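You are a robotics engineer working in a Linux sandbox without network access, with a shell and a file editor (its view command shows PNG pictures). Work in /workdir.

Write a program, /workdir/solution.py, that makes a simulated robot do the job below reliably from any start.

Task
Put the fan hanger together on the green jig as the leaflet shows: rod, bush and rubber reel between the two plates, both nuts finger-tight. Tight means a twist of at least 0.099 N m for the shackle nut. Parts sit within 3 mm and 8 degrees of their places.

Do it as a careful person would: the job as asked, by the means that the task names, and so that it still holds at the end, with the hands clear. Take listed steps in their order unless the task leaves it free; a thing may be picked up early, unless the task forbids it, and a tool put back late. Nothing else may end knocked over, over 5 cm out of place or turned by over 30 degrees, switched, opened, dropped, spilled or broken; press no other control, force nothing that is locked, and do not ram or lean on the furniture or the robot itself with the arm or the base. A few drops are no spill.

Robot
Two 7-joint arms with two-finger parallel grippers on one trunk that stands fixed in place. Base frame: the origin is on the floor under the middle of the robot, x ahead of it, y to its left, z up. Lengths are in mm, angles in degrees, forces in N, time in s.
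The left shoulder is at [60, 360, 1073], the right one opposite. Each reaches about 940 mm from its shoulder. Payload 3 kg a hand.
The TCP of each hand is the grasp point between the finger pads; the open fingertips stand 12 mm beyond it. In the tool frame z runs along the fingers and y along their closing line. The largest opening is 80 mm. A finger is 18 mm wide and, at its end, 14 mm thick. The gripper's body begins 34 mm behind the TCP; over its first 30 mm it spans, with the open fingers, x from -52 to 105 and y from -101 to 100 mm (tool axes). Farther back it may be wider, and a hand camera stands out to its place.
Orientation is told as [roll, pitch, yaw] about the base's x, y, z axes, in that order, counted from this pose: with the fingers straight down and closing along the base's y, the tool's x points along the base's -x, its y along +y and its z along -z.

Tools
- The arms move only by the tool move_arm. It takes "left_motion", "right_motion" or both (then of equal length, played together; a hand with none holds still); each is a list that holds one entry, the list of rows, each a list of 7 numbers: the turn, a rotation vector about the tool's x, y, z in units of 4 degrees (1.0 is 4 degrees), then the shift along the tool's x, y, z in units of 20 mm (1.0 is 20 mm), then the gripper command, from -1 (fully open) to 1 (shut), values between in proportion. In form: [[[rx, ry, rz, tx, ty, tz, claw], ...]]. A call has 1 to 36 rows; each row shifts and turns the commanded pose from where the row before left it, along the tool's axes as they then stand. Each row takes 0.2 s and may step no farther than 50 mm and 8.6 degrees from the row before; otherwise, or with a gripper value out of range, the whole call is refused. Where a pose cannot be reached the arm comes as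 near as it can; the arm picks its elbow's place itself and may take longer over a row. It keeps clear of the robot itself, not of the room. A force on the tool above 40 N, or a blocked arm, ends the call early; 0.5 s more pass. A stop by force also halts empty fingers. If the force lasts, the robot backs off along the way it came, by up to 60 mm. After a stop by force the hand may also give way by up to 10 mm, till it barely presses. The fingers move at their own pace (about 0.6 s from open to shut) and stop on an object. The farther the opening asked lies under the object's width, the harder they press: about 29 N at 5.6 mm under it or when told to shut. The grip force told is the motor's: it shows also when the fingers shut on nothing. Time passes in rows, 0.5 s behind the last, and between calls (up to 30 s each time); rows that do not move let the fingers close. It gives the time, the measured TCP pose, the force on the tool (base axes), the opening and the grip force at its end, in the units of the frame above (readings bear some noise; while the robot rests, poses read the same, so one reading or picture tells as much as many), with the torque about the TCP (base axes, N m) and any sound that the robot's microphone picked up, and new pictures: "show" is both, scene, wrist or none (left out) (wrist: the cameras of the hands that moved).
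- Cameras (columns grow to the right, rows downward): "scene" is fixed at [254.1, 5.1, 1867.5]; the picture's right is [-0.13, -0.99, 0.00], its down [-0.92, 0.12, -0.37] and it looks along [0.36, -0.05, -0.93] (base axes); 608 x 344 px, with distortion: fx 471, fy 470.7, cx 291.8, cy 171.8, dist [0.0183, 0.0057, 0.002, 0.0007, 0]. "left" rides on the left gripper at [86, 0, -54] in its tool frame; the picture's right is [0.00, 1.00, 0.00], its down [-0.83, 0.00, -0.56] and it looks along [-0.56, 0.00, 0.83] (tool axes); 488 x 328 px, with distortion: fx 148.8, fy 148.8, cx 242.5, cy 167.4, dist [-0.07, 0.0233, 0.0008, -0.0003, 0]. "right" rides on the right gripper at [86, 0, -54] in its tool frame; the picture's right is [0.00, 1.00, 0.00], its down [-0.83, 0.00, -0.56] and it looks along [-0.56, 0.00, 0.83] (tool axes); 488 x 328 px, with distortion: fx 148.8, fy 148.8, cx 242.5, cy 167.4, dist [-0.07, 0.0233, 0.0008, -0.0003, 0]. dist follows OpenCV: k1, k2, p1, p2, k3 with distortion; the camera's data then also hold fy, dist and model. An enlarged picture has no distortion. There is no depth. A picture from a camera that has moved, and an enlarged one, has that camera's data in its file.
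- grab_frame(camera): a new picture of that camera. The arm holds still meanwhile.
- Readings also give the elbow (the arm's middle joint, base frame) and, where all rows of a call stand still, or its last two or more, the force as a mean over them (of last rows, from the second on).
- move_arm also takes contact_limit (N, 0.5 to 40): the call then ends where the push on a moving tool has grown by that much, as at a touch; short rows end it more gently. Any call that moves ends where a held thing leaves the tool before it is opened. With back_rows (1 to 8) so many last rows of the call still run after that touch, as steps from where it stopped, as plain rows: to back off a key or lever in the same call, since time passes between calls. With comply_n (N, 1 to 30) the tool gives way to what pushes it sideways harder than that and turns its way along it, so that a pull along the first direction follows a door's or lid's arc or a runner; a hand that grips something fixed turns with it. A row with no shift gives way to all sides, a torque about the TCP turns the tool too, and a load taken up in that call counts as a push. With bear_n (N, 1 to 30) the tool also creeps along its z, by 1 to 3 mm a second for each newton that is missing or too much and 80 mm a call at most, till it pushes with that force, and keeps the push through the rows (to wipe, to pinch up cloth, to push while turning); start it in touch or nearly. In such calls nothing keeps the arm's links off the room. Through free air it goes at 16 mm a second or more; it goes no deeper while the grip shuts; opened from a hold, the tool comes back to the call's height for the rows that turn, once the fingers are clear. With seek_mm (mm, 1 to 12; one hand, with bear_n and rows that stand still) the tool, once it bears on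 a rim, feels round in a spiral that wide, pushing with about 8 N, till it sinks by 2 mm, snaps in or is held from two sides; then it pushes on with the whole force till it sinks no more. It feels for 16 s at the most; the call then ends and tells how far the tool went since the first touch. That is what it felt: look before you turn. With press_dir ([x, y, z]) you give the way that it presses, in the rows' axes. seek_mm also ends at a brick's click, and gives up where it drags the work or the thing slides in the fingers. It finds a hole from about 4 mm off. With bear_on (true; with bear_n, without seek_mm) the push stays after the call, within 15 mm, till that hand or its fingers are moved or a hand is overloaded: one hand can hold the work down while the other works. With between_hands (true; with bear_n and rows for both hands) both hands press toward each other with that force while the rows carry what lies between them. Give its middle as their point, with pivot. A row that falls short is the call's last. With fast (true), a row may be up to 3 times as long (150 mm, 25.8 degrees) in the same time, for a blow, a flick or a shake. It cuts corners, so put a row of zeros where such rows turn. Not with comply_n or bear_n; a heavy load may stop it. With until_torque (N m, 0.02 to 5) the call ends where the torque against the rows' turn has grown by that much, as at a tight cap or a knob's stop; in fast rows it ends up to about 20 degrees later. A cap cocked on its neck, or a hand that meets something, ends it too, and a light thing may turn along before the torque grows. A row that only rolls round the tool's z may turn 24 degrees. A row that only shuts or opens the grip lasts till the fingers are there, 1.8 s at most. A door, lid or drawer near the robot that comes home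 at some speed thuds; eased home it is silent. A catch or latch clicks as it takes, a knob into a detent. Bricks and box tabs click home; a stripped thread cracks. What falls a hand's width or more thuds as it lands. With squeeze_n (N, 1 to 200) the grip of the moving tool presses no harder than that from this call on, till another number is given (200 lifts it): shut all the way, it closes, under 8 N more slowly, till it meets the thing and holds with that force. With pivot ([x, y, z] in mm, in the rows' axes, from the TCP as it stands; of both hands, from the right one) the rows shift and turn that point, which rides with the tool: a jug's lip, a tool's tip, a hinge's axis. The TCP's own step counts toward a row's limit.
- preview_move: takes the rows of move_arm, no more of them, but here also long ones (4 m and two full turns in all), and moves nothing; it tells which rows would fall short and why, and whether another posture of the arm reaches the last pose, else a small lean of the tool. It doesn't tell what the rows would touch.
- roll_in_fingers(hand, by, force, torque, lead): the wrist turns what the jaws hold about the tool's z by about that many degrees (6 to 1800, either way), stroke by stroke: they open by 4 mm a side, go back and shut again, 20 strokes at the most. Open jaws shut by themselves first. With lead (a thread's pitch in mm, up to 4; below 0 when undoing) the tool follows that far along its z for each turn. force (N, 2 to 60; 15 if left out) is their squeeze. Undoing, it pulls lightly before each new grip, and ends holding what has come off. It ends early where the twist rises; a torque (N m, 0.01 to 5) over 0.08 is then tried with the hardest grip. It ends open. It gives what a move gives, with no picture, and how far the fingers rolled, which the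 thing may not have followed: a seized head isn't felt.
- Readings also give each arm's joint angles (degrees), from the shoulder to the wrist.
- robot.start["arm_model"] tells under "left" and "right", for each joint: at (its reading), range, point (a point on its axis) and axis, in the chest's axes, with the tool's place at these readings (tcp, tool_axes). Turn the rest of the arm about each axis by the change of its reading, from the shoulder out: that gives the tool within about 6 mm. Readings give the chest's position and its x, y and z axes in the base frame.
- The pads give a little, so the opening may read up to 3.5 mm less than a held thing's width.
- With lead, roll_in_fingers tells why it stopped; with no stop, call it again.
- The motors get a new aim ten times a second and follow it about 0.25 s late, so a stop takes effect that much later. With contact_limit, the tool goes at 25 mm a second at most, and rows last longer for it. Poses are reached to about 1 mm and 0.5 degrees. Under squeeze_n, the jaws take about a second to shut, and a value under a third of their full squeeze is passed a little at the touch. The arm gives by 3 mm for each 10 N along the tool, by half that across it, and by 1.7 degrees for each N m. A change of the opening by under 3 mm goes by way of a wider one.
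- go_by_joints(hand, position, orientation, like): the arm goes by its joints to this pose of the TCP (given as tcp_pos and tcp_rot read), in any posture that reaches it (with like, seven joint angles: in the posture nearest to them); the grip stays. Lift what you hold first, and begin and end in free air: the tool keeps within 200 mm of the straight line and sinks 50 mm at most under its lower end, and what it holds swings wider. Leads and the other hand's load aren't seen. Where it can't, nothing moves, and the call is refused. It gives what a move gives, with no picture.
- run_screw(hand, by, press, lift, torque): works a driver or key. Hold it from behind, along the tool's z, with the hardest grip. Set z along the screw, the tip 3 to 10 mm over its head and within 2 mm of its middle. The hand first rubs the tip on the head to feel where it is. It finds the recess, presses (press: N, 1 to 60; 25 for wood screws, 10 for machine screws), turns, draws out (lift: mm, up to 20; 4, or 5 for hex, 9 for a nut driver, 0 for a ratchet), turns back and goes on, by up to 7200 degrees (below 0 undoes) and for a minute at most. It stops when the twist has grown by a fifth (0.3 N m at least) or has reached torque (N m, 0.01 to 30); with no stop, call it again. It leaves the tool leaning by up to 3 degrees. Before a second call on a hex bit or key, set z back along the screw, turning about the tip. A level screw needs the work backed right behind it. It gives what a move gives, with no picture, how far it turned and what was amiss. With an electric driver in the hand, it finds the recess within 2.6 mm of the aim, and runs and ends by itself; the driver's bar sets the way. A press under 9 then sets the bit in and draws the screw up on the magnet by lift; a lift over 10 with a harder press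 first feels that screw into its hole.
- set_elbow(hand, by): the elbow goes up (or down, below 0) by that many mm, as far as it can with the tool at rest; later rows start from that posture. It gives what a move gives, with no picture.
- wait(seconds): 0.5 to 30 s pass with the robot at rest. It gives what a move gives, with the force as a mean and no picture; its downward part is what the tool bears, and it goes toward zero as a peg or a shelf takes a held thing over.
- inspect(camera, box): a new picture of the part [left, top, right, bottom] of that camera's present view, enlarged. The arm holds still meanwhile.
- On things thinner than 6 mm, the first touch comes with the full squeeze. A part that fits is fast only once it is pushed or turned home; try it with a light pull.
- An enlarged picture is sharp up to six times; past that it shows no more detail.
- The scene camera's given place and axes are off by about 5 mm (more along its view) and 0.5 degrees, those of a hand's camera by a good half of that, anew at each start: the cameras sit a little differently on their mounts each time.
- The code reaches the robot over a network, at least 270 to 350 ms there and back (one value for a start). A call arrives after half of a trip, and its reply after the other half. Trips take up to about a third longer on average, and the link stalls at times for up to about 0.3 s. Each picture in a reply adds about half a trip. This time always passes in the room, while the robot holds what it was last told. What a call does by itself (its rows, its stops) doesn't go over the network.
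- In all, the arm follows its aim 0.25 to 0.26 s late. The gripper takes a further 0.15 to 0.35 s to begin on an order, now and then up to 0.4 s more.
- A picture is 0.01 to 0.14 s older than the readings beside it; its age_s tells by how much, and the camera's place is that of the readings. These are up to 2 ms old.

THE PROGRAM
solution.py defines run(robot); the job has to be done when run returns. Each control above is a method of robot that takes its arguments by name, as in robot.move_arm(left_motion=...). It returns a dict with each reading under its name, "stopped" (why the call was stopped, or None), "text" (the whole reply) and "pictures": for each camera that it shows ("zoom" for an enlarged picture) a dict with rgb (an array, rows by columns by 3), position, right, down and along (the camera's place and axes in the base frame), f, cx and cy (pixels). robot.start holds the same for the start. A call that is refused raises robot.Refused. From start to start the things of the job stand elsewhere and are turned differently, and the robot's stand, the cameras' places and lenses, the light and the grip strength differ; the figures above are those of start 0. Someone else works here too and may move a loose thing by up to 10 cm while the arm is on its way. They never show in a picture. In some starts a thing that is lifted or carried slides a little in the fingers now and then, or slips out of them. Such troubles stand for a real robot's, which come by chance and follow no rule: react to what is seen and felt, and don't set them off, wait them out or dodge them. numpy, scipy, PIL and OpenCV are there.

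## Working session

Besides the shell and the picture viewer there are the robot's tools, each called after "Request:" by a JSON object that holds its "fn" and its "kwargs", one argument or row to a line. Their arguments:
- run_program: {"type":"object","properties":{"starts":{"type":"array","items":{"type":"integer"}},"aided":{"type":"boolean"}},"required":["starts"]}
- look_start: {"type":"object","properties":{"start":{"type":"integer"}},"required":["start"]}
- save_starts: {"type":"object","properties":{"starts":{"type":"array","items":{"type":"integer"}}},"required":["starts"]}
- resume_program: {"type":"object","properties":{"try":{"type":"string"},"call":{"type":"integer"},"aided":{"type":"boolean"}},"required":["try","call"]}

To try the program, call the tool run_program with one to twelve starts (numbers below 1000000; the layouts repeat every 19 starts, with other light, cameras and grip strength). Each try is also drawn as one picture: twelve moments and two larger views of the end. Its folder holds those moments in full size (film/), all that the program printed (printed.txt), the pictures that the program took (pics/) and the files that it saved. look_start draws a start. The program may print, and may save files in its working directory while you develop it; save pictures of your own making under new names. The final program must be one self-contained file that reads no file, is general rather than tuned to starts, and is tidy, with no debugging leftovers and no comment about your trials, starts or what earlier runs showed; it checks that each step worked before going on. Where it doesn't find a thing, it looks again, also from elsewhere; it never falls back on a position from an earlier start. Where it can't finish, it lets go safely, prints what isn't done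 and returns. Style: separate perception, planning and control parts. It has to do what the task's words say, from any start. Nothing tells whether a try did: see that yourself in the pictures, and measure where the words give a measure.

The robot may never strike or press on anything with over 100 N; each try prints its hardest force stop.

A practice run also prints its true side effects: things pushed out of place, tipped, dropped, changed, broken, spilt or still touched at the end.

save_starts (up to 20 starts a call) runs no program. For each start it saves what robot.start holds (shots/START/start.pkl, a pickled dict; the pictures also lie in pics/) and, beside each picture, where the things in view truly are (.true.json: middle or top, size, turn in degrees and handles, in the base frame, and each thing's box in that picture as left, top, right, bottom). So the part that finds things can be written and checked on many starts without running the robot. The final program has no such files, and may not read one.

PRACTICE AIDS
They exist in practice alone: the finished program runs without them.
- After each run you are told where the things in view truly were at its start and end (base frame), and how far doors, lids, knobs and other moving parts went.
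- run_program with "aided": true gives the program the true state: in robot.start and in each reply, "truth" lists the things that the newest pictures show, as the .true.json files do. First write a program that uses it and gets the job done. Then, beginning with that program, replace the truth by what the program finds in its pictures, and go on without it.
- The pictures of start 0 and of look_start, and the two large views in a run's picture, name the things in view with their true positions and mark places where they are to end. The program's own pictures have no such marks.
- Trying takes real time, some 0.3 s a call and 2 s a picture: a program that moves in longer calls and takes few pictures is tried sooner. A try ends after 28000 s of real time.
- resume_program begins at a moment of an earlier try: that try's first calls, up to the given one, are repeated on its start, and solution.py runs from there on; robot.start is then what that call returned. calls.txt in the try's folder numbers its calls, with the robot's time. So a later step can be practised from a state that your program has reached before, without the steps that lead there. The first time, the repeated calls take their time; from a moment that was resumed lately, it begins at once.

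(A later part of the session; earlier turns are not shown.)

```bash
cd /workdir/runs/002_start0; ls -R; cat printed.txt | cut -c1-400 | head -70; cat calls.txt | cut -c1-200; cd /workdir; cat > mont.py <<'EOF'
import cv2,numpy as np,sys,os
def mont(ims,out,cols=2,labels=None):
    h=max(i.shape[0] for i in ims); w=max(i.shape[1] for i in ims)
    t=[]
    for k,i in enumerate(ims):
        if i.ndim==2: i=np.dstack([i]*3)
        c=np.zeros((h,w,3),np.uint8); c[:i.shape[0],:i.shape[1]]=i
        if labels: cv2.putText(c,str(labels[k]),(3,14),0,.45,(0,255,255),1)
        t.append(c)
    while len(t)%cols: t.append(t[0]*0)
    cv2.imwrite(out,np.vstack([np.hstack(t[j:j+cols]) for j in range(0,len(t),cols)]))
if __name__=='__main__':
    mont([cv2.imread(f) for f in sys.argv[3:]],sys.argv[1],int(sys.argv[2]),[os.path.basename(f)[:-4] for f in sys.argv[3:]])
EOF
python3 mont.py v/a.png 2 $(ls runs/002_start0/pics/*.png | sed -n 1,8p)
```

```text
.:
calls.txt
film
film.png
out.pkl
pics
printed.txt
solution.py

./film:
00_0s.png
01_0s.png
02_6s.png
03_6s.png
04_6s.png
05_12s.png
06_12s.png
07_18s.png
08_18s.png
09_18s.png
10_22s.png
11_22s.png

./pics:
000_left.json
000_left.png
000_right.json
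000_right.png
000_scene.json
000_scene.png
001_zoom.json
001_zoom.png
002_zoom.json
002_zoom.png
003_zoom.json
003_zoom.png
004_zoom.json
004_zoom.png
005_zoom.json
005_zoom.png
006_zoom.json
006_zoom.png
007_zoom.json
007_zoom.png
008_zoom.json
008_zoom.png
011_left.json
011_left.png
012_zoom.json
012_zoom.png
013_zoom.json
013_zoom.png
014_zoom.json
014_zoom.png
015_left.json
015_left.png
017_zoom.json
017_zoom.png
018_left.json
018_left.png
019_zoom.json
019_zoom.png
020_zoom.json
020_zoom.png
023_right.json
023_right.png
024_zoom.json
024_zoom.png
['Refused', 'start']
scene [340, 0, 575, 150] {'position': array([ 254.1,    5.1, 1867.5]), 'right': array([-0.1328, -0.9911,  0.    ]), 'down': array([-0.9224,  0.1236, -0.3658]), 'along': array([ 0.3626, -0.0486, -0.9307]), 'f': 1085.4, 'cx': -75.1, 'cy': 395.7, 'age_s': 0.108, 'rgb': (346, 608, 3)}
dict_keys(['stopped', 'text', '2.30 times; it has an f, cx and cy of its own', 'truth', 'pictures']) 2.30 times; it has an f, cx and cy of its own
scene [350, 20, 450, 85] {'position': array([ 254.1,    5.1, 1867.5]), 'right': array([-0.1328, -0.9911,  0.    ]), 'down': array([-0.9224,  0.1236, -0.3658]), 'along': array([ 0.3626, -0.0486, -0.9307]), 'f': 2502.6, 'cx': -269.5, 'cy': 806.5, 'age_s': 0.111, 'rgb': (346, 608, 3)}
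scene [420, 25, 520, 95] {'position': array([ 254.1,    5.1, 1867.5]), 'right': array([-0.1328, -0.9911,  0.    ]), 'down': array([-0.9224,  0.1236, -0.3658]), 'along': array([ 0.3626, -0.0486, -0.9307]), 'f': 2325.6, 'cx': -571.9, 'cy': 724.1, 'age_s': 0.094, 'rgb': (346, 608, 3)}
scene [470, 28, 570, 98] {'position': array([ 254.1,    5.1, 1867.5]), 'right': array([-0.1328, -0.9911,  0.    ]), 'down': array([-0.9224,  0.1236, -0.3658]), 'along': array([ 0.3626, -0.0486, -0.9307]), 'f': 2328.3, 'cx': -816.6, 'cy': 709.5, 'age_s': 0.097, 'rgb': (346, 608, 3)}
scene [342, 75, 442, 140] {'position': array([ 254.1,    5.1, 1867.5]), 'right': array([-0.1328, -0.9911,  0.    ]), 'down': array([-0.9224,  0.1236, -0.3658]), 'along': array([ 0.3626, -0.0486, -0.9307]), 'f': 2502.6, 'cx': -227.5, 'cy': 514.8, 'age_s': 0.063, 'rgb': (346, 608, 3)}
scene [440, 85, 540, 150] {'position': array([ 254.1,    5.1, 1867.5]), 'right': array([-0.1328, -0.9911,  0.    ]), 'down': array([-0.9224,  0.1236, -0.3658]), 'along': array([ 0.3626, -0.0486, -0.9307]), 'f': 2509.0, 'cx': -746.7, 'cy': 462.0, 'age_s': 0.095, 'rgb': (346, 608, 3)}
scene [165, 120, 305, 200] {'position': array([ 254.1,    5.1, 1867.5]), 'right': array([-0.1328, -0.9911,  0.    ]), 'down': array([-0.9224,  0.1236, -0.3658]), 'along': array([ 0.3626, -0.0486, -0.9307]), 'f': 2033.1, 'cx': 548.9, 'cy': 223.7, 'age_s': 0.055, 'rgb': (346, 608, 3)}
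scene [85, 140, 210, 240] {'position': array([ 254.1,    5.1, 1867.5]), 'right': array([-0.1328, -0.9911,  0.    ]), 'down': array([-0.9224,  0.1236, -0.3658]), 'along': array([ 0.3626, -0.0486, -0.9307]), 'f': 1627.1, 'cx': 801.3, 'cy': 110.2, 'age_s': 0.094, 'rgb': (346, 608, 3)}
right [ 500. -300. 1050.] [501.3, -300.0, 1047.1] [0.1, 0.1, 0.1] None 5.9
time_s: 5.9
left_tcp_pos: [508.0, 361.5, 1144.0]
left_tcp_rot: [0.0, 0.0, 0.0]
left_force: [1.0, 0.8, -0.3]
left_ft_torque: [0.01, -0.02, 0.01]
left_opening: 79.9
left_finger_force: 0.1
left_joint angles: [0.4, -19.9, -0.5, 128.9, -0.2, 71.0, 0.0]
left_elbow: [30.7, 357.7, 1399.5]
right_tcp_pos: [501.3, -300.0, 1047.1]
right_tcp_rot: [0.1, 0.1, 0.1]
right_force: [-0.1, 0.4, -0.2]
right_ft_torque: [-0.01, -0.03, -0.02]
right_opening: 80.2
right_finger_force: 0.1
right_joint angles: [18.9, -16.1, -10.8, 139.7, -3.4, 56.4, 10.3]
right_elbow: [55.1, -377.2, 1399.7]
right joints allow a turn about the tool's z of: [110.0, -260.0]
chest position: [-0.0, -0.1, 1073.0]
chest axes: [[1.0, -0.0001, 0.0], [0.0001, 1.0, -0.0001], [0.0, 0.0001, 1.0]]
left [720. 140. 900.] [719.9, 139.0, 900.6] [0.1, 0.0, 9.9] None 8.7
left [180, 60, 300, 180] {'position': array([635. , 124.4, 954.1]), 'right': array([-1.728e-01,  9.849e-01, -3.000e-04]), 'down': array([0.8135, 0.1429, 0.5638]), 'along': array([ 0.5554,  0.0972, -0.8259]), 'f': 390.3, 'cx': 250.7, 'cy': 293.9, 'age_s': 0.043, 'rgb': (327, 488, 3)}
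left [60, 60, 200, 180] {'position': array([635. , 124.3, 954.1]), 'right': array([-1.730e-01,  9.849e-01, -4.000e-04]), 'down': array([0.8133, 0.1432, 0.5639]), 'along': array([ 0.5555,  0.0973, -0.8258]), 'f': 385.3, 'cx': 548.1, 'cy': 293.5, 'age_s': 0.036, 'rgb': (327, 488, 3)}
left [0, 0, 488, 328] {'position': array([635. , 124.3, 954.1]), 'right': array([-1.731e-01,  9.849e-01, -4.000e-04]), 'down': array([0.8133, 0.1432, 0.5639]), 'along': array([ 0.5555,  0.0973, -0.8258]), 'f': 140.8, 'cx': 242.5, 'cy': 167.6, 'age_s': 0.032, 'rgb': (327, 488, 3)}
left [690. 340. 900.] [688.7, 339.6, 899.3] [-0.4, 0.0, 30.0] None 12.2
left [160, 50, 330, 220] {'position': array([614.2, 297.4, 953.6]), 'right': array([-0.5008,  0.8655, -0.0044]), 'down': array([0.7142, 0.4161, 0.5629]), 'along': array([ 0.4889,  0.2788, -0.8265]), 'f': 274.0, 'cx': 238.8, 'cy': 227.8, 'age_s': 0.042, 'rgb': (327, 488, 3)}
left [610.  80. 900.] [610.5, 83.0, 896.7] [0.2, 0.0, 0.2] None 15.1
left [250, 80, 400, 200] {'position': array([524.4,  83.1, 951.2]), 'right': array([-0.0052,  1.    ,  0.0017]), 'down': array([0.8268, 0.0034, 0.5626]), 'along': array([ 0.5626,  0.0043, -0.8268]), 'f': 384.3, 'cx': 19.0, 'cy': 239.1, 'age_s': 0.049, 'rgb': (327, 488, 3)}
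left [60, 80, 210, 200] {'position': array([524.5,  83.2, 951.1]), 'right': array([-0.0054,  1.    ,  0.0017]), 'down': array([0.8268, 0.0035, 0.5625]), 'along': array([ 0.5625,  0.0044, -0.8268]), 'f': 386.8, 'cx': 536.4, 'cy': 238.8, 'age_s': 0.035, 'rgb': (327, 488, 3)}
left [ 500.  300. 1000.] [499.3, 297.9, 1002.8] [-0.1, 0.1, 0.0] None 18.3
right [ 720. -110.  900.] [719.4, -110.2, 902.5] [-0.1, 0.2, 0.0] None 20.9
right [170, 70, 290, 220] {'position': array([ 632.8, -110.1,  957.3]), 'right': array([-1.5e-03,  1.0e+00, -6.0e-04]), 'down': array([0.8273, 0.0016, 0.5617]), 'along': array([ 5.617e-01,  4.000e-04, -8.273e-01]), 'f': 313.8, 'cx': 271.6, 'cy': 213.9, 'age_s': 0.057, 'rgb': (327, 488, 3)}
1 0.2 s inspect
2 0.6 s inspect
3 1.1 s inspect
4 1.6 s inspect
5 2.1 s inspect
6 2.6 s inspect
7 3.1 s inspect
8 3.6 s inspect
9 5.9 s move_arm
10 8.7 s move_arm
11 9.2 s inspect
12 9.7 s inspect
13 10.1 s inspect
14 12.2 s move_arm
15 12.7 s inspect
16 15.1 s move_arm
17 15.6 s inspect
18 16.0 s inspect
19 18.3 s move_arm
20 20.9 s move_arm
21 21.4 s inspect
```

View /workdir/runs/002_start0/film.png

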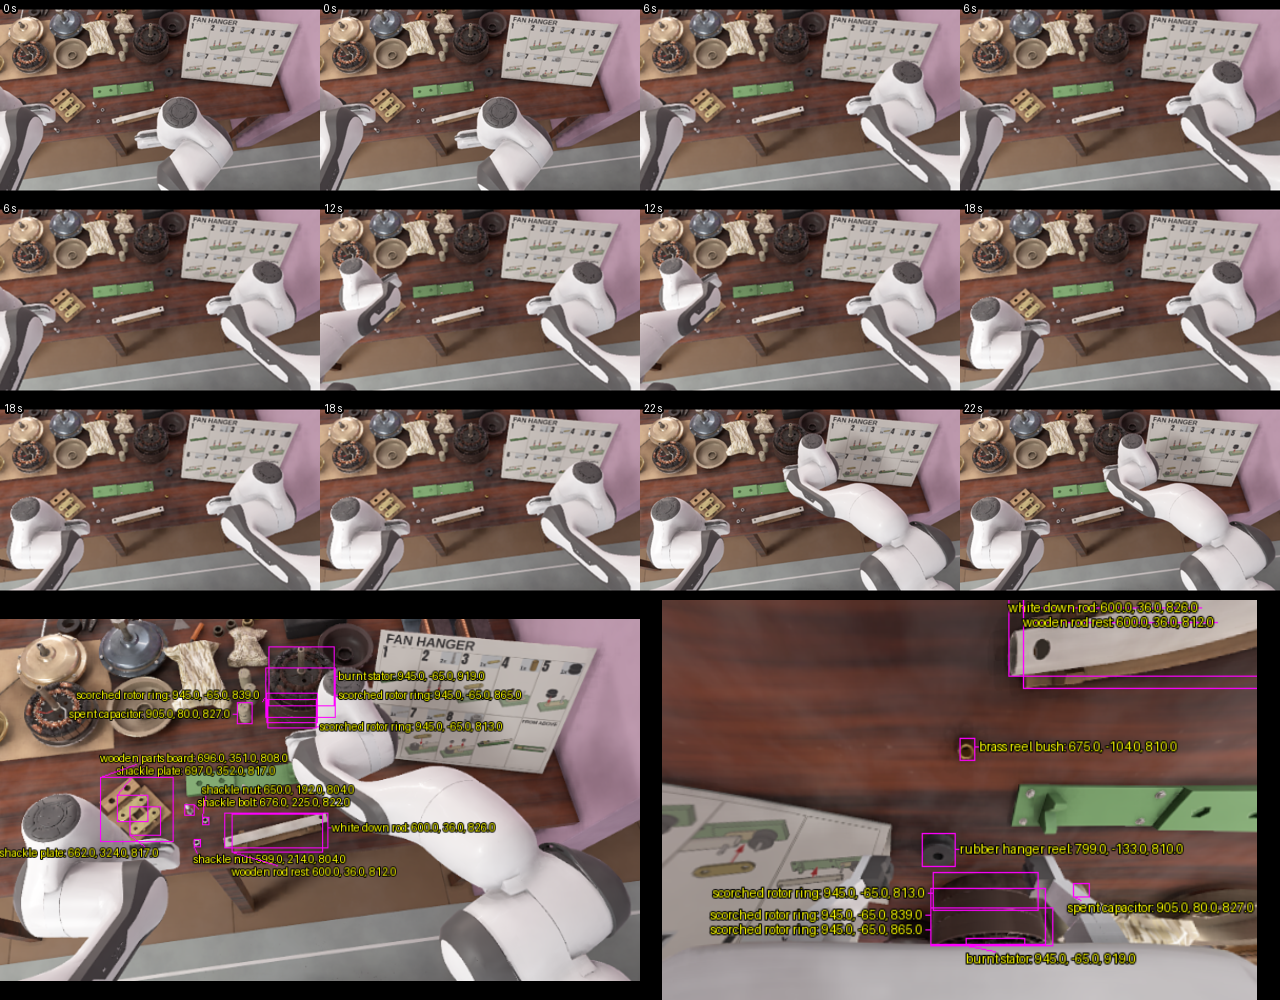

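```bash
cd /workdir; P=runs/002_start0/pics; python3 mont.py v/a.png 2 $P/00[1-8]_zoom.png; python3 mont.py v/b.png 3 $P/01[1-9]_*.png $P/02*.png
```

```text
(no output)
```

View /workdir/v/a.png

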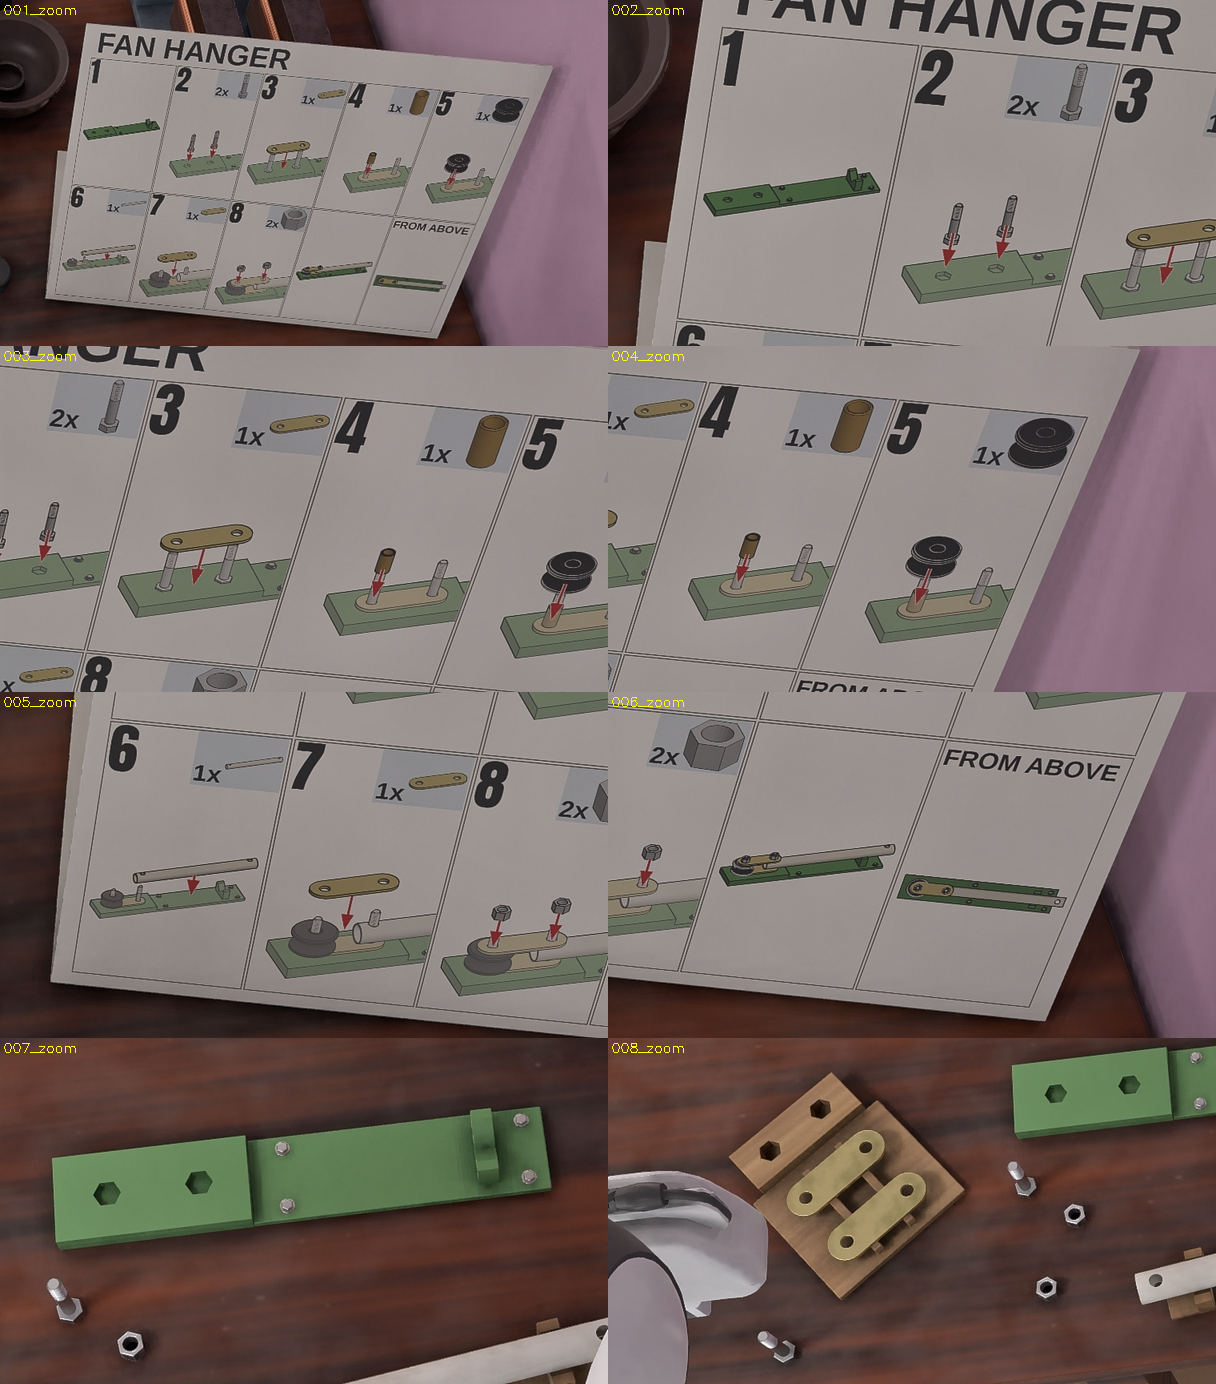

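View /workdir/v/b.png

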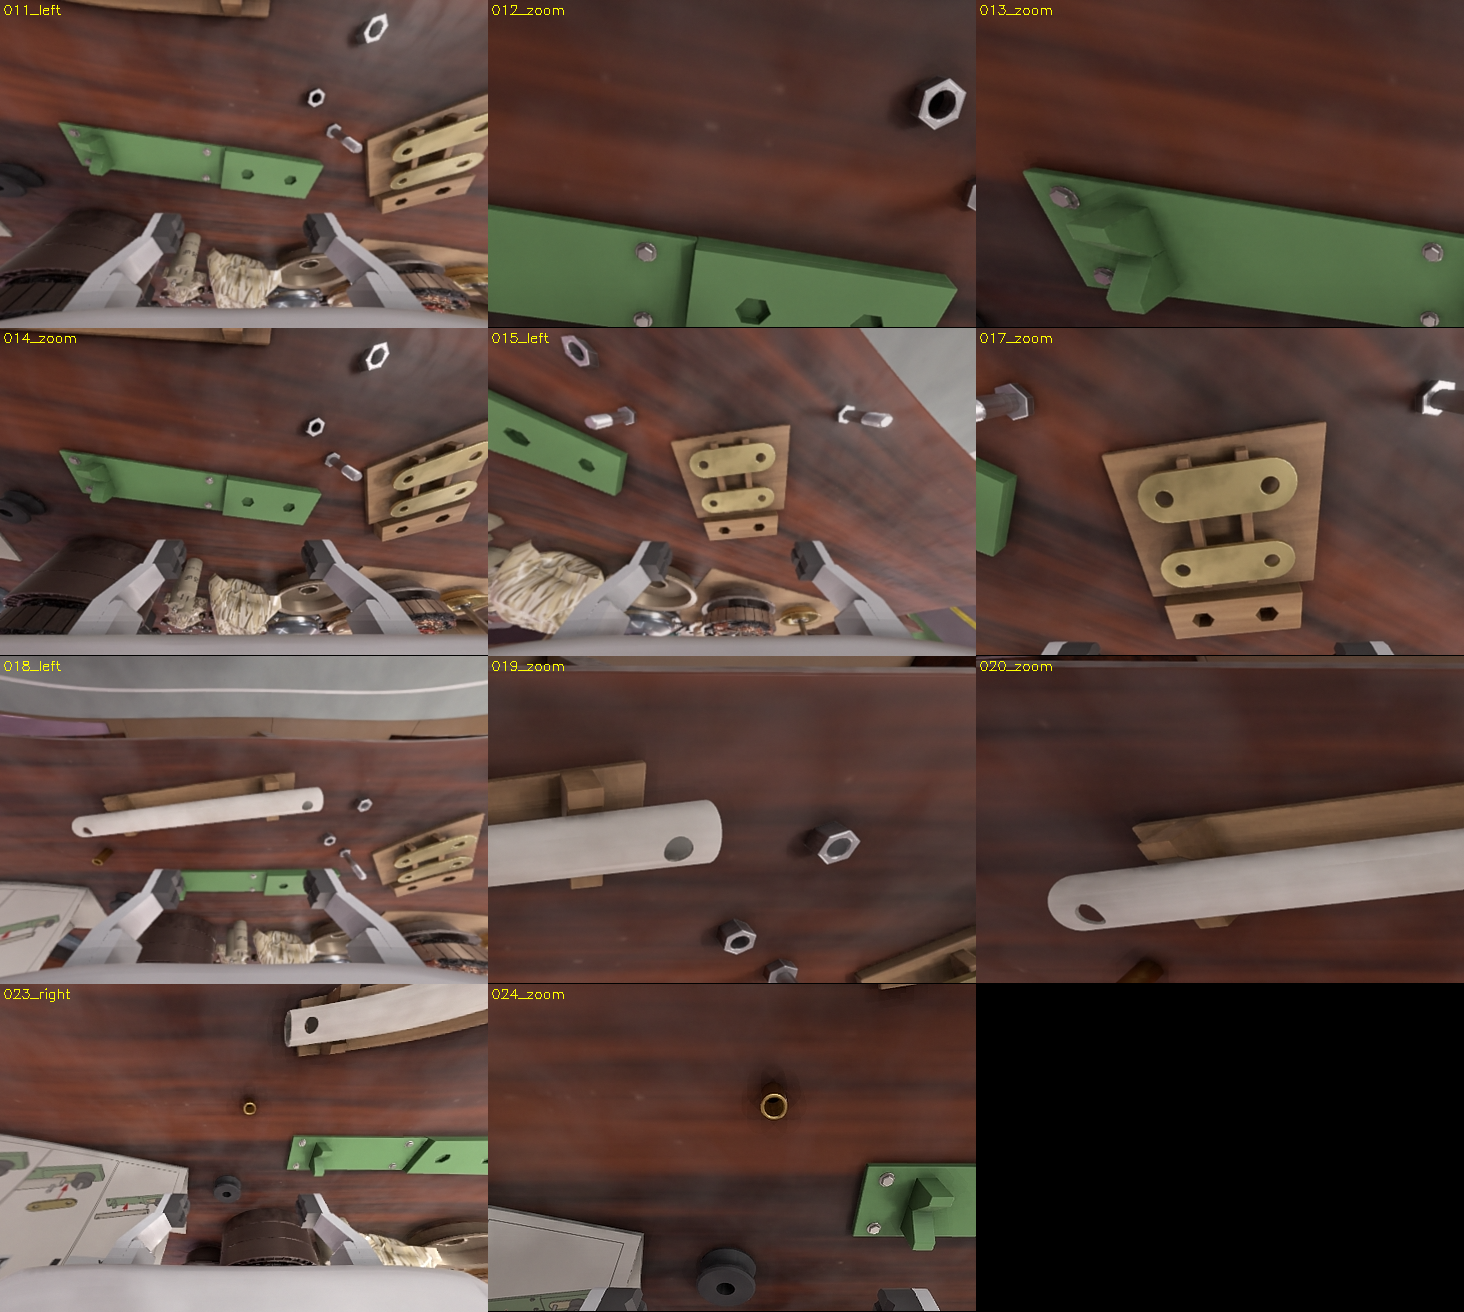

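```bash
cd /workdir; cat > exp_base.py <<'EOF'
import numpy as np, pickle, time
from scipy.spatial.transform import Rotation as Rot
R0=np.diag([-1.,1,-1])
def Rof(rpy): return Rot.from_euler('xyz',rpy,degrees=True).as_matrix()@R0
CP=np.array([86.5,0,-54.5]); CR=np.array([[0,1,0],[-.8269,0,-.5623],[-.5623,0,.8269]])
class A:
    def __init__(s,robot): s.r=robot; s.last=robot.start; s.g={'left':-1,'right':-1}; s.out=[]
    def pose(s,h): return np.array(s.last[h+'_tcp_pos']),Rof(s.last[h+'_tcp_rot'])
    def rep(s,h,tag=''):
        l=s.last; print(tag,h,l[h+'_tcp_pos'],l[h+'_tcp_rot'],'F',l[h+'_force'],'o',l[h+'_opening'],l[h+'_finger_force'],l['stopped'],l['time_s'])
    def rows(s,h,rows,**kw):
        s.last=s.r.move_arm(**{h+'_motion':[[[float(x) for x in r] for r in rows]]},**kw)
    def go(s,h,p,R,step=40,extra=0,**kw):
        p0,Ra=s.pose(h); p=np.array(p,float)
        rv=Rot.from_matrix(Ra.T@R).as_rotvec()
        n=max(1,int(np.ceil(max(np.linalg.norm(p-p0)/step,np.degrees(np.linalg.norm(rv))/8))))
        rows=[];Rc=Ra
        for i in range(n):
            rows.append([*(np.degrees(rv)/n/4),*(Rc.T@(p-p0)/n/20),s.g[h]])
            Rc=Rc@Rot.from_rotvec(rv/n).as_matrix()
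        rows+=[[0]*6+[s.g[h]]]*extra
        s.rows(h,rows,**kw); s.rep(h,str(p.round(1)))
    def wait(s,h,t=.5):
        s.last=s.r.wait(seconds=t); s.rep(h,'  wait')
    def zoom(s,h,pt,rad,tag=''):
        p,R=s.pose(h); c=CR@(R.T@(np.array(pt)-p)-CP); x=c[:2]/c[2]; r2=x@x
        u=x*(1-.07*r2+.0233*r2*r2)*148.8+[242.5,167.4]; r=rad/c[2]*148.8
        b=[int(max(0,u[0]-r*1.49)),int(max(0,u[1]-r)),int(min(488,u[0]+r*1.49)),int(min(328,u[1]+r))]
        return s.box(h,b,tag)
    def box(s,h,b,tag=''):
        z=s.r.inspect(camera=h,box=b)['pictures']['zoom']; z['box']=b; z['hand']=h; z['tag']=tag
        if h!='scene': z['tcp']=s.pose(h)
        s.out.append(z); return z
    def raw(s,h,tag=''):
        r=s.r.grab_frame(camera=h); z=r['pictures'][h]; z['hand']=h; z['tag']=tag
        if h!='scene': z['tcp']=s.pose(h)
        s.out.append(z); return r
    def save(s): pickle.dump(s.out,open('out.pkl','wb'))
EOF
cat exp_base.py > solution.py; cat >> solution.py <<'EOF'
def run(robot):
    a=A(robot); h='left'; t0=time.time()
    a.go('right',[450,-250,1050],Rof([0,0,0]))
    a.go(h,[720,140,900],Rof([0,0,0])); a.wait(h); a.wait(h); a.wait(h,3)
    for d in ([0,0,0],[0,0,0],[.2,0,0],[.2,0,0],[.2,0,0],[-.2,0,0],[-.2,0,0],[-.2,0,0],[0,.2,0],[0,.2,0],[0,.2,0],[0,-.2,0],[0,-.2,0],[0,-.2,0],[0,1,0],[0,-1,0],[1,0,0],[-1,0,0],[0,0,1],[0,0,-1],[0,0,20],[0,0,-20],[0,20,0],[0,-20,0],[20,0,0],[-20,0,0]):
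        a.rows(h,[[0,0,0,*(np.array(d)/20),-1]]); a.rep(h,str(d))
    a.wait(h)
    print('real',time.time()-t0)
    J=[750,135,815]
    for p,rpy in (([750,135,880],[0,0,0]),([820,135,880],[0,0,0]),([750,135,880],[0,0,-90]),([750,135,880],[0,0,60]),([750,135,960],[0,0,0]),([750,135,880],[0,-30,0]),([750,135,860],[0,0,-45])):
        a.go(h,p,Rof(rpy)); a.wait(h); print([l for l in a.last['text'].split('\n') if 'allow' in l or 'left_joint' in l])
        a.zoom(h,J,45,'jig'); r=a.raw(h)
    print(r.keys(), r['text'])
    a.go(h,[700,20,880],Rof([0,0,0])); a.wait(h); a.zoom(h,[750,-40,815],40,'saddle')
    a.go(h,[750,0,880],Rof([0,0,-90])); a.wait(h); a.zoom(h,[750,-40,815],35,'saddle')
    a.go(h,[640,135,900],Rof([0,0,0]))
    for g in (-1,0,1):
        a.g[h]=g; a.rows(h,[[0]*6+[g]]); a.rep(h); a.box(h,[145,180,345,300],'fingers')
    a.box(h,[202,200,283,255],'fingers')
    a.save(); print('real',time.time()-t0)
EOF
```

```text
(no output)
```

Request:
{"fn": "run_program", "kwargs": {
  "starts": [0],
  "aided": true
}}

```text
start 0: the program ran to its end; ended at 90 s after 74 calls; force stops 0; side effects: none; picture: runs/003_start0/film.png
truly, at the start (base frame, mm): white down rod middle [600.0, 36.0, 826.0], turned -82.0 degrees; shackle bolt middle [676.0, 225.0, 822.0], turned -107.0 degrees; shackle plate middle [697.0, 352.0, 817.0], turned -52.0 degrees; shackle bolt middle [579.0, 390.0, 822.0], turned -8.0 degrees; shackle plate middle [662.0, 324.0, 817.0], turned -52.0 degrees; brass reel bush middle [675.0, -104.0, 810.0], turned -116.0 degrees; rubber hanger reel middle [799.0, -133.0, 810.0], turned -105.0 degrees; shackle nut middle [650.0, 192.0, 804.0], turned 98.0 degrees; shackle nut middle [599.0, 214.0, 804.0],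 turned 83.0 degrees; wooden rod rest middle [600.0, 36.0, 812.0], turned -82.0 degrees; wooden parts board middle [696.0, 351.0, 808.0], turned -52.0 degrees
truly, at the end (base frame, mm): white down rod middle [600.0, 36.0, 826.0], turned -82.0 degrees; shackle bolt middle [676.0, 225.0, 822.0], turned -107.0 degrees; shackle plate middle [697.0, 352.0, 817.0], turned -52.0 degrees; shackle bolt middle [579.0, 390.0, 822.0], turned -8.0 degrees; shackle plate middle [662.0, 324.0, 817.0], turned -52.0 degrees; brass reel bush middle [675.0, -104.0, 810.0], turned -116.0 degrees; rubber hanger reel middle [799.0, -133.0, 810.0], turned -105.0 degrees; shackle nut middle [650.0, 192.0, 804.0], turned 98.0 degrees; shackle nut middle [599.0, 214.0, 804.0], turned 83.0 degrees; wooden rod rest middle [600.0, 36.0, 812.0], turned -82.0 degrees; wooden parts board middle [696.0, 351.0, 808.0], turned -52.0 degrees; spent capacitor middle [905.0, 80.0, 827.0], turned -130.0 degrees; spent capacitor middle [955.0, 60.0, 827.0], turned 160.0 degrees; burnt stator middle [945.0, -65.0, 919.0], turned 90.0 degrees; scorched rotor ring middle [945.0, -65.0, 865.0], turned 110.0 degrees; scorched rotor ring middle [945.0, -65.0, 839.0], turned 100.0 degrees
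-0.7, -0.1] o 79.9 0.1 None 42.0
['left_joint angles: [13.2, 43.9, 6.4, 82.0, -5.4, 54.4, 20.9]']
[820. 135. 880.] left [822.0, 134.7, 880.2] [0.0, 0.1, 0.0] F [0.2, 0.5, -1.0] o 79.9 0.0 None 44.1
  wait left [822.1, 134.9, 880.6] [0.0, 0.0, 0.0] F [0.0, -0.2, 0.7] o 79.9 0.0 None 45.5
['left_joint angles: [13.8, 62.6, 5.6, 48.2, -5.3, 69.4, 18.2]']
[750. 135. 880.] left [749.7, 135.3, 879.5] [0.1, 0.1, -90.2] F [-0.6, -0.1, -0.5] o 79.9 0.0 None 49.6
  wait left [749.7, 135.1, 879.4] [0.0, 0.1, -90.0] F [-0.1, 0.5, -0.2] o 79.9 0.0 None 50.9
['left_joint angles: [2.2, 45.9, 21.0, 81.7, -18.2, 55.8, -62.4]']
[750. 135. 880.] left [750.1, 135.7, 879.5] [0.1, 0.0, 60.3] F [-0.7, -0.1, -0.5] o 79.9 0.1 None 56.5
  wait left [750.0, 135.4, 879.4] [0.1, 0.0, 60.0] F [-0.8, 0.4, 0.3] o 79.9 0.1 None 57.8
['left_joint angles: [22.7, 43.9, -6.1, 82.0, 5.1, 54.4, 75.3]']
[750. 135. 960.] left [750.4, 135.0, 959.4] [-0.1, 0.0, -0.4] F [0.0, -0.2, -0.4] o 79.9 0.1 None 61.0
  wait left [750.4, 134.8, 959.4] [-0.2, 0.0, -0.2] F [0.8, 0.1, -0.3] o 79.9 0.0 None 62.3
['left_joint angles: [14.8, 38.0, 4.3, 79.7, -2.9, 62.3, 19.4]']
[750. 135. 880.] left [749.0, 135.3, 880.5] [0.2, -30.0, 0.2] F [-0.8, 0.1, 0.5] o 79.9 0.1 None 65.0
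  wait left [749.0, 135.3, 880.5] [0.2, -30.0, 0.2] F [-1.3, -0.4, -0.1] o 79.9 0.0 None 66.3
['left_joint angles: [27.9, 36.8, -11.6, 106.1, -19.7, 10.0, 39.1]']
[750. 135. 860.] left [749.9, 135.3, 861.0] [-0.2, 0.0, -45.3] F [0.3, -0.3, 0.2] o 79.9 0.1 None 69.5
  wait left [749.9, 136.3, 860.8] [-0.1, 0.0, -45.1] F [0.8, -0.4, 0.2] o 79.9 0.0 None 70.9
['left_joint angles: [5.6, 46.7, 16.1, 81.9, -14.5, 53.5, -19.6]']
dict_keys(['stopped', 'text', 'taken', 'truth', 'pictures']) taken
[700.  20. 880.] left [700.2, 20.2, 880.2] [-0.2, -0.3, 0.2] F [-1.1, -0.3, -0.1] o 79.9 0.1 None 73.8
  wait left [700.2, 20.0, 879.8] [-0.2, -0.2, -0.2] F [0.2, 0.2, -0.3] o 79.9 0.1 None 75.1
[750.   0. 880.] left [750.3, -0.2, 879.4] [0.1, 0.1, -89.8] F [-0.1, 0.8, 0.3] o 79.9 0.1 None 79.0
  wait left [750.2, -0.6, 879.4] [0.0, 0.1, -89.8] F [0.0, 0.4, -0.1] o 79.9 0.0 None 80.3
[640. 135. 900.] left [639.8, 135.4, 900.9] [-0.2, 0.0, -0.1] F [-0.2, -0.1, 0.7] o 79.9 0.0 None 84.0
 left [640.0, 135.2, 901.0] [-0.2, 0.1, 0.2] F [0.0, 0.5, 0.8] o 79.9 0.2 None 85.2
 left [640.0, 135.3, 901.1] [-0.2, 0.1, 0.1] F [-1.0, -0.1, -0.2] o 40.1 0.1 None 87.0
 left [640.0, 135.3, 901.1] [-0.2, 0.1, 0.1] F [0.9, 0.4, -0.4] o 0.0 22.7 None 88.8
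real 86.27772355079651
```

Request:
{"fn": "save_starts", "kwargs": {
  "starts": [19,20,23,24,26,27,29,45,46,1000]
}}

```text
shots/19: start.pkl, pics/000_scene.true.json, pics/000_right.true.json, pics/000_left.true.json
shots/20: start.pkl, pics/000_scene.true.json, pics/000_right.true.json, pics/000_left.true.json
shots/23: start.pkl, pics/000_scene.true.json, pics/000_right.true.json, pics/000_left.true.json
shots/24: start.pkl, pics/000_scene.true.json, pics/000_right.true.json, pics/000_left.true.json
shots/26: start.pkl, pics/000_scene.true.json, pics/000_right.true.json, pics/000_left.true.json
shots/27: start.pkl, pics/000_scene.true.json, pics/000_right.true.json, pics/000_left.true.json
shots/29: start.pkl, pics/000_scene.true.json, pics/000_right.true.json, pics/000_left.true.json
shots/45: start.pkl, pics/000_scene.true.json, pics/000_right.true.json, pics/000_left.true.json
shots/46: start.pkl, pics/000_scene.true.json, pics/000_right.true.json, pics/000_left.true.json
shots/1000: start.pkl, pics/000_scene.true.json, pics/000_right.true.json, pics/000_left.true.json
```

```bash
cd /workdir; head -34 runs/003_start0/printed.txt | sed 's/F \[.*None//' ; python3 -c "
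import json,pickle
for i in [19, 20, 23, 24, 26, 27, 29, 45, 46, 1000]:
    d=pickle.load(open(f'shots/{i}/start.pkl','rb'))
    print(i,i%19,d['left_tcp_pos'],d['right_tcp_pos'],d['pictures']['scene']['position'],d['pictures']['scene']['f'],d['pictures']['left']['f'],d['pictures']['left']['cx'],d['pictures']['left']['position']-d['left_tcp_pos'])
    s={}
    for c in ['scene','left','right']:
        for t in json.load(open(f'shots/{i}/pics/000_{c}.true.json'))['things']:
            if t['name'].split()[-1] in 'bolt nut bush reel rod':s.setdefault((t['name'].split()[-1],tuple(int(x) for x in t['centre']),int(t['yaw'])),[]).append(c[0])
    print('   ',' '.join(f'{k[0]}{k[1]}@{k[2]}'.replace(' ','')+('' if 's' in v else '!') for k,v in sorted(s.items())))
"; python3 mont.py v/a.png 3 $(ls runs/003_start0/pics/*zoom.png | sed -n '1,4p;6,13p')
```

```text
[ 450. -250. 1050.] right [449.5, -249.6, 1048.5] [0.2, 0.1, 0.1]  1.9
[720. 140. 900.] left [720.8, 138.4, 900.1] [0.1, 0.1, 0.0]  4.7
  wait left [720.6, 138.9, 899.9] [0.0, 0.0, 0.0]  6.0
  wait left [720.6, 138.9, 899.8] [0.0, 0.0, 0.0]  7.3
  wait left [720.6, 138.9, 899.9] [0.0, 0.0, 0.0]  11.1
[0, 0, 0] left [720.6, 138.9, 899.9] [0.0, 0.0, 0.0]  12.2
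[0, 0, 0] left [720.6, 138.9, 899.9] [0.0, 0.0, 0.0]  13.2
[0.2, 0, 0] left [720.6, 138.9, 899.9] [0.0, 0.0, 0.0]  14.3
[0.2, 0, 0] left [719.6, 138.7, 901.0] [0.0, 0.0, 0.0]  15.4
[0.2, 0, 0] left [719.6, 138.7, 901.0] [0.0, 0.0, 0.0]  16.4
[-0.2, 0, 0] left [719.6, 138.7, 901.1] [0.0, 0.0, 0.0]  17.4
[-0.2, 0, 0] left [719.6, 138.7, 901.1] [0.0, 0.0, 0.0]  18.5
[-0.2, 0, 0] left [719.6, 138.7, 901.1] [0.0, 0.0, 0.0]  19.5
[0, 0.2, 0] left [719.6, 138.7, 901.1] [0.0, 0.0, 0.0]  20.6
[0, 0.2, 0] left [720.6, 139.8, 899.9] [0.0, 0.0, 0.0]  21.5
[0, 0.2, 0] left [720.5, 139.7, 900.0] [0.0, 0.0, 0.0]  22.6
[0, -0.2, 0] left [720.5, 139.7, 900.0] [0.0, 0.0, 0.0]  23.6
[0, -0.2, 0] left [720.5, 139.7, 900.0] [0.0, 0.0, 0.0]  24.6
[0, -0.2, 0] left [719.4, 138.9, 901.0] [0.0, 0.0, 0.0]  25.6
[0, 1, 0] left [720.3, 140.1, 900.1] [0.0, 0.0, 0.0]  26.6
[0, -1, 0] left [720.2, 139.0, 900.2] [0.0, 0.0, 0.0]  27.6
[1, 0, 0] left [719.2, 139.2, 900.7] [0.0, 0.0, 0.0]  28.6
[-1, 0, 0] left [719.8, 139.2, 901.0] [0.0, 0.0, 0.0]  29.6
[0, 0, 1] left [720.1, 138.9, 899.9] [0.0, 0.0, 0.0]  30.6
[0, 0, -1] left [720.1, 140.3, 901.1] [0.0, 0.0, 0.0]  31.8
[0, 0, 20] left [718.9, 140.2, 881.7] [0.0, -0.1, 0.0]  32.8
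[0, 0, -20] left [718.3, 140.3, 900.6] [0.0, 0.0, 0.0]  34.0
[0, 20, 0] left [718.9, 160.9, 901.2] [0.0, 0.0, 0.0]  35.1
[0, -20, 0] left [718.0, 140.2, 901.0] [0.1, 0.0, 0.0]  36.2
[20, 0, 0] left [698.4, 139.6, 900.9] [0.0, -0.1, 0.0]  37.2
[-20, 0, 0] left [718.8, 139.2, 899.8] [0.0, 0.1, 0.0]  38.2
  wait left [718.7, 139.3, 899.5] [0.0, 0.0, 0.0]  39.5
real 30.724279165267944
[750. 135. 880.] left [750.0, 134.8, 880.3] [0.0, 0.1, 0.0]  40.7
19 0 [530.6, 382.8, 1126.1] [573.2, -138.1, 1080.9] [ 238.3 -108.1 1862.4] 443.5 148.8 242.5 [-86.2   0.1  54.2]
    bolt(579,391,822)@-8 bolt(676,226,822)@-107 bush(675,-104,810)@-116 nut(599,214,804)@83 nut(649,193,804)@98 reel(799,-133,810)@-105 rod(600,36,826)@-82
20 1 [485.9, 247.5, 1067.2] [505.7, -212.3, 1049.4] [-106.  -811.2 1489.3] 471.0 148.8 242.5 [-86.5   0.   54.4]
    bolt(445,60,822)@-55 bolt(634,109,822)@127 bush(528,-155,810)@-16 nut(494,28,804)@-74 nut(514,96,804)@118 reel(632,-270,810)@118 rod(459,-146,826)@-88
23 4 [534.2, 198.5, 1086.1] [496.8, -218.1, 1057.2] [   4.5 -644.7 1600.1] 471.0 148.8 242.5 [-85.7  -0.2  54. ]
    bolt(710,-73,822)@5 bolt(872,59,822)@-25 bush(812,-279,810)@142 nut(636,-38,804)@-145 reel(714,-268,810)@-71 rod(651,-181,826)@-88
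24 5 [563.1, 232.7, 1082.2] [591.5, -248.0, 1073.1] [ 399.2  -53.8 1897.3] 471.0 148.8 242.5 [-85.8  -0.4  54. ]
    bolt(795,12,827)@-29 bolt(830,3,822)@-165 bush(738,-103,810)@-32 nut(652,86,804)@69 nut(730,111,804)@102 reel(817,-206,810)@-97 rod(672,-53,826)@-77
26 7 [636.4, 234.6, 1134.6] [548.6, -172.8, 1149.9] [ 135.1 -746.6 1664.6] 471.0 148.8 242.5 [-85.9  -0.1  54.4]
    bolt(600,285,822)@-4 bolt(623,52,805)@79 bush(628,-217,810)@-73 nut(546,34,804)@-130 nut(595,97,804)@-65 reel(752,-240,810)@142 rod(543,-162,826)@-85
27 8 [592.0, 251.1, 1121.6] [622.3, -213.5, 1051.1] [ 233.2  759.7 1171. ] 471.0 148.8 242.5 [-86.6   0.   54.2]
    bolt(786,139,822)@73 bolt(866,19,822)@93 bush(717,-152,810)@-126 nut(640,150,804)@-56 nut(729,165,804)@116 reel(846,-218,810)@-95 rod(654,-142,826)@-80
29 10 [594.8, 208.9, 1054.7] [635.1, -209.5, 1144.7] [ -22.8 -726.5 1515.7] 471.0 148.8 242.5 [-86.5   0.1  53.9]
    bolt(599,7,822)@-19 bolt(747,-44,827)@-40 bush(709,-266,810)@3 nut(675,130,804)@59 nut(722,143,804)@62 reel(756,-288,810)@-103 rod(663,-99,826)@-87
45 7 [592.6, 285.5, 1095.6] [492.8, -223.5, 1068.9] [ 353.4  739.6 1156.1] 471.0 148.8 242.5 [-86.    0.2  54.1]
    bolt(600,285,822)@-4 bolt(623,52,805)@79 bush(628,-217,810)@-73 nut(546,34,804)@-130 nut(595,97,804)@-65 reel(752,-240,810)@142 rod(543,-162,826)@-85
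46 8 [604.6, 304.2, 1130.3] [628.0, -205.4, 1093.6] [ -33.8 -801.  1281.7] 470.0 148.8 242.5 [-86.    0.1  54.5]
    bolt(786,139,822)@73 bolt(866,20,822)@93 bush(717,-151,810)@-126 nut(640,151,804)@-56 nut(729,165,804)@116 reel(846,-218,810)@-95 rod(654,-142,826)@-80
1000 12 [538.3, 150.4, 1140.7] [585.7, -270.2, 1085.1] [ -62.1 -846.6 1348.5] 471.0 148.8 242.5 [-86.6   0.2  54.1]
    bolt(569,-7,822)@-146 bolt(597,-158,822)@-148 bush(611,-323,810)@23 nut(658,-29,804)@-144 nut(691,-54,804)@90 reel(757,-298,810)@92 rod(660,-196,826)@-97
```

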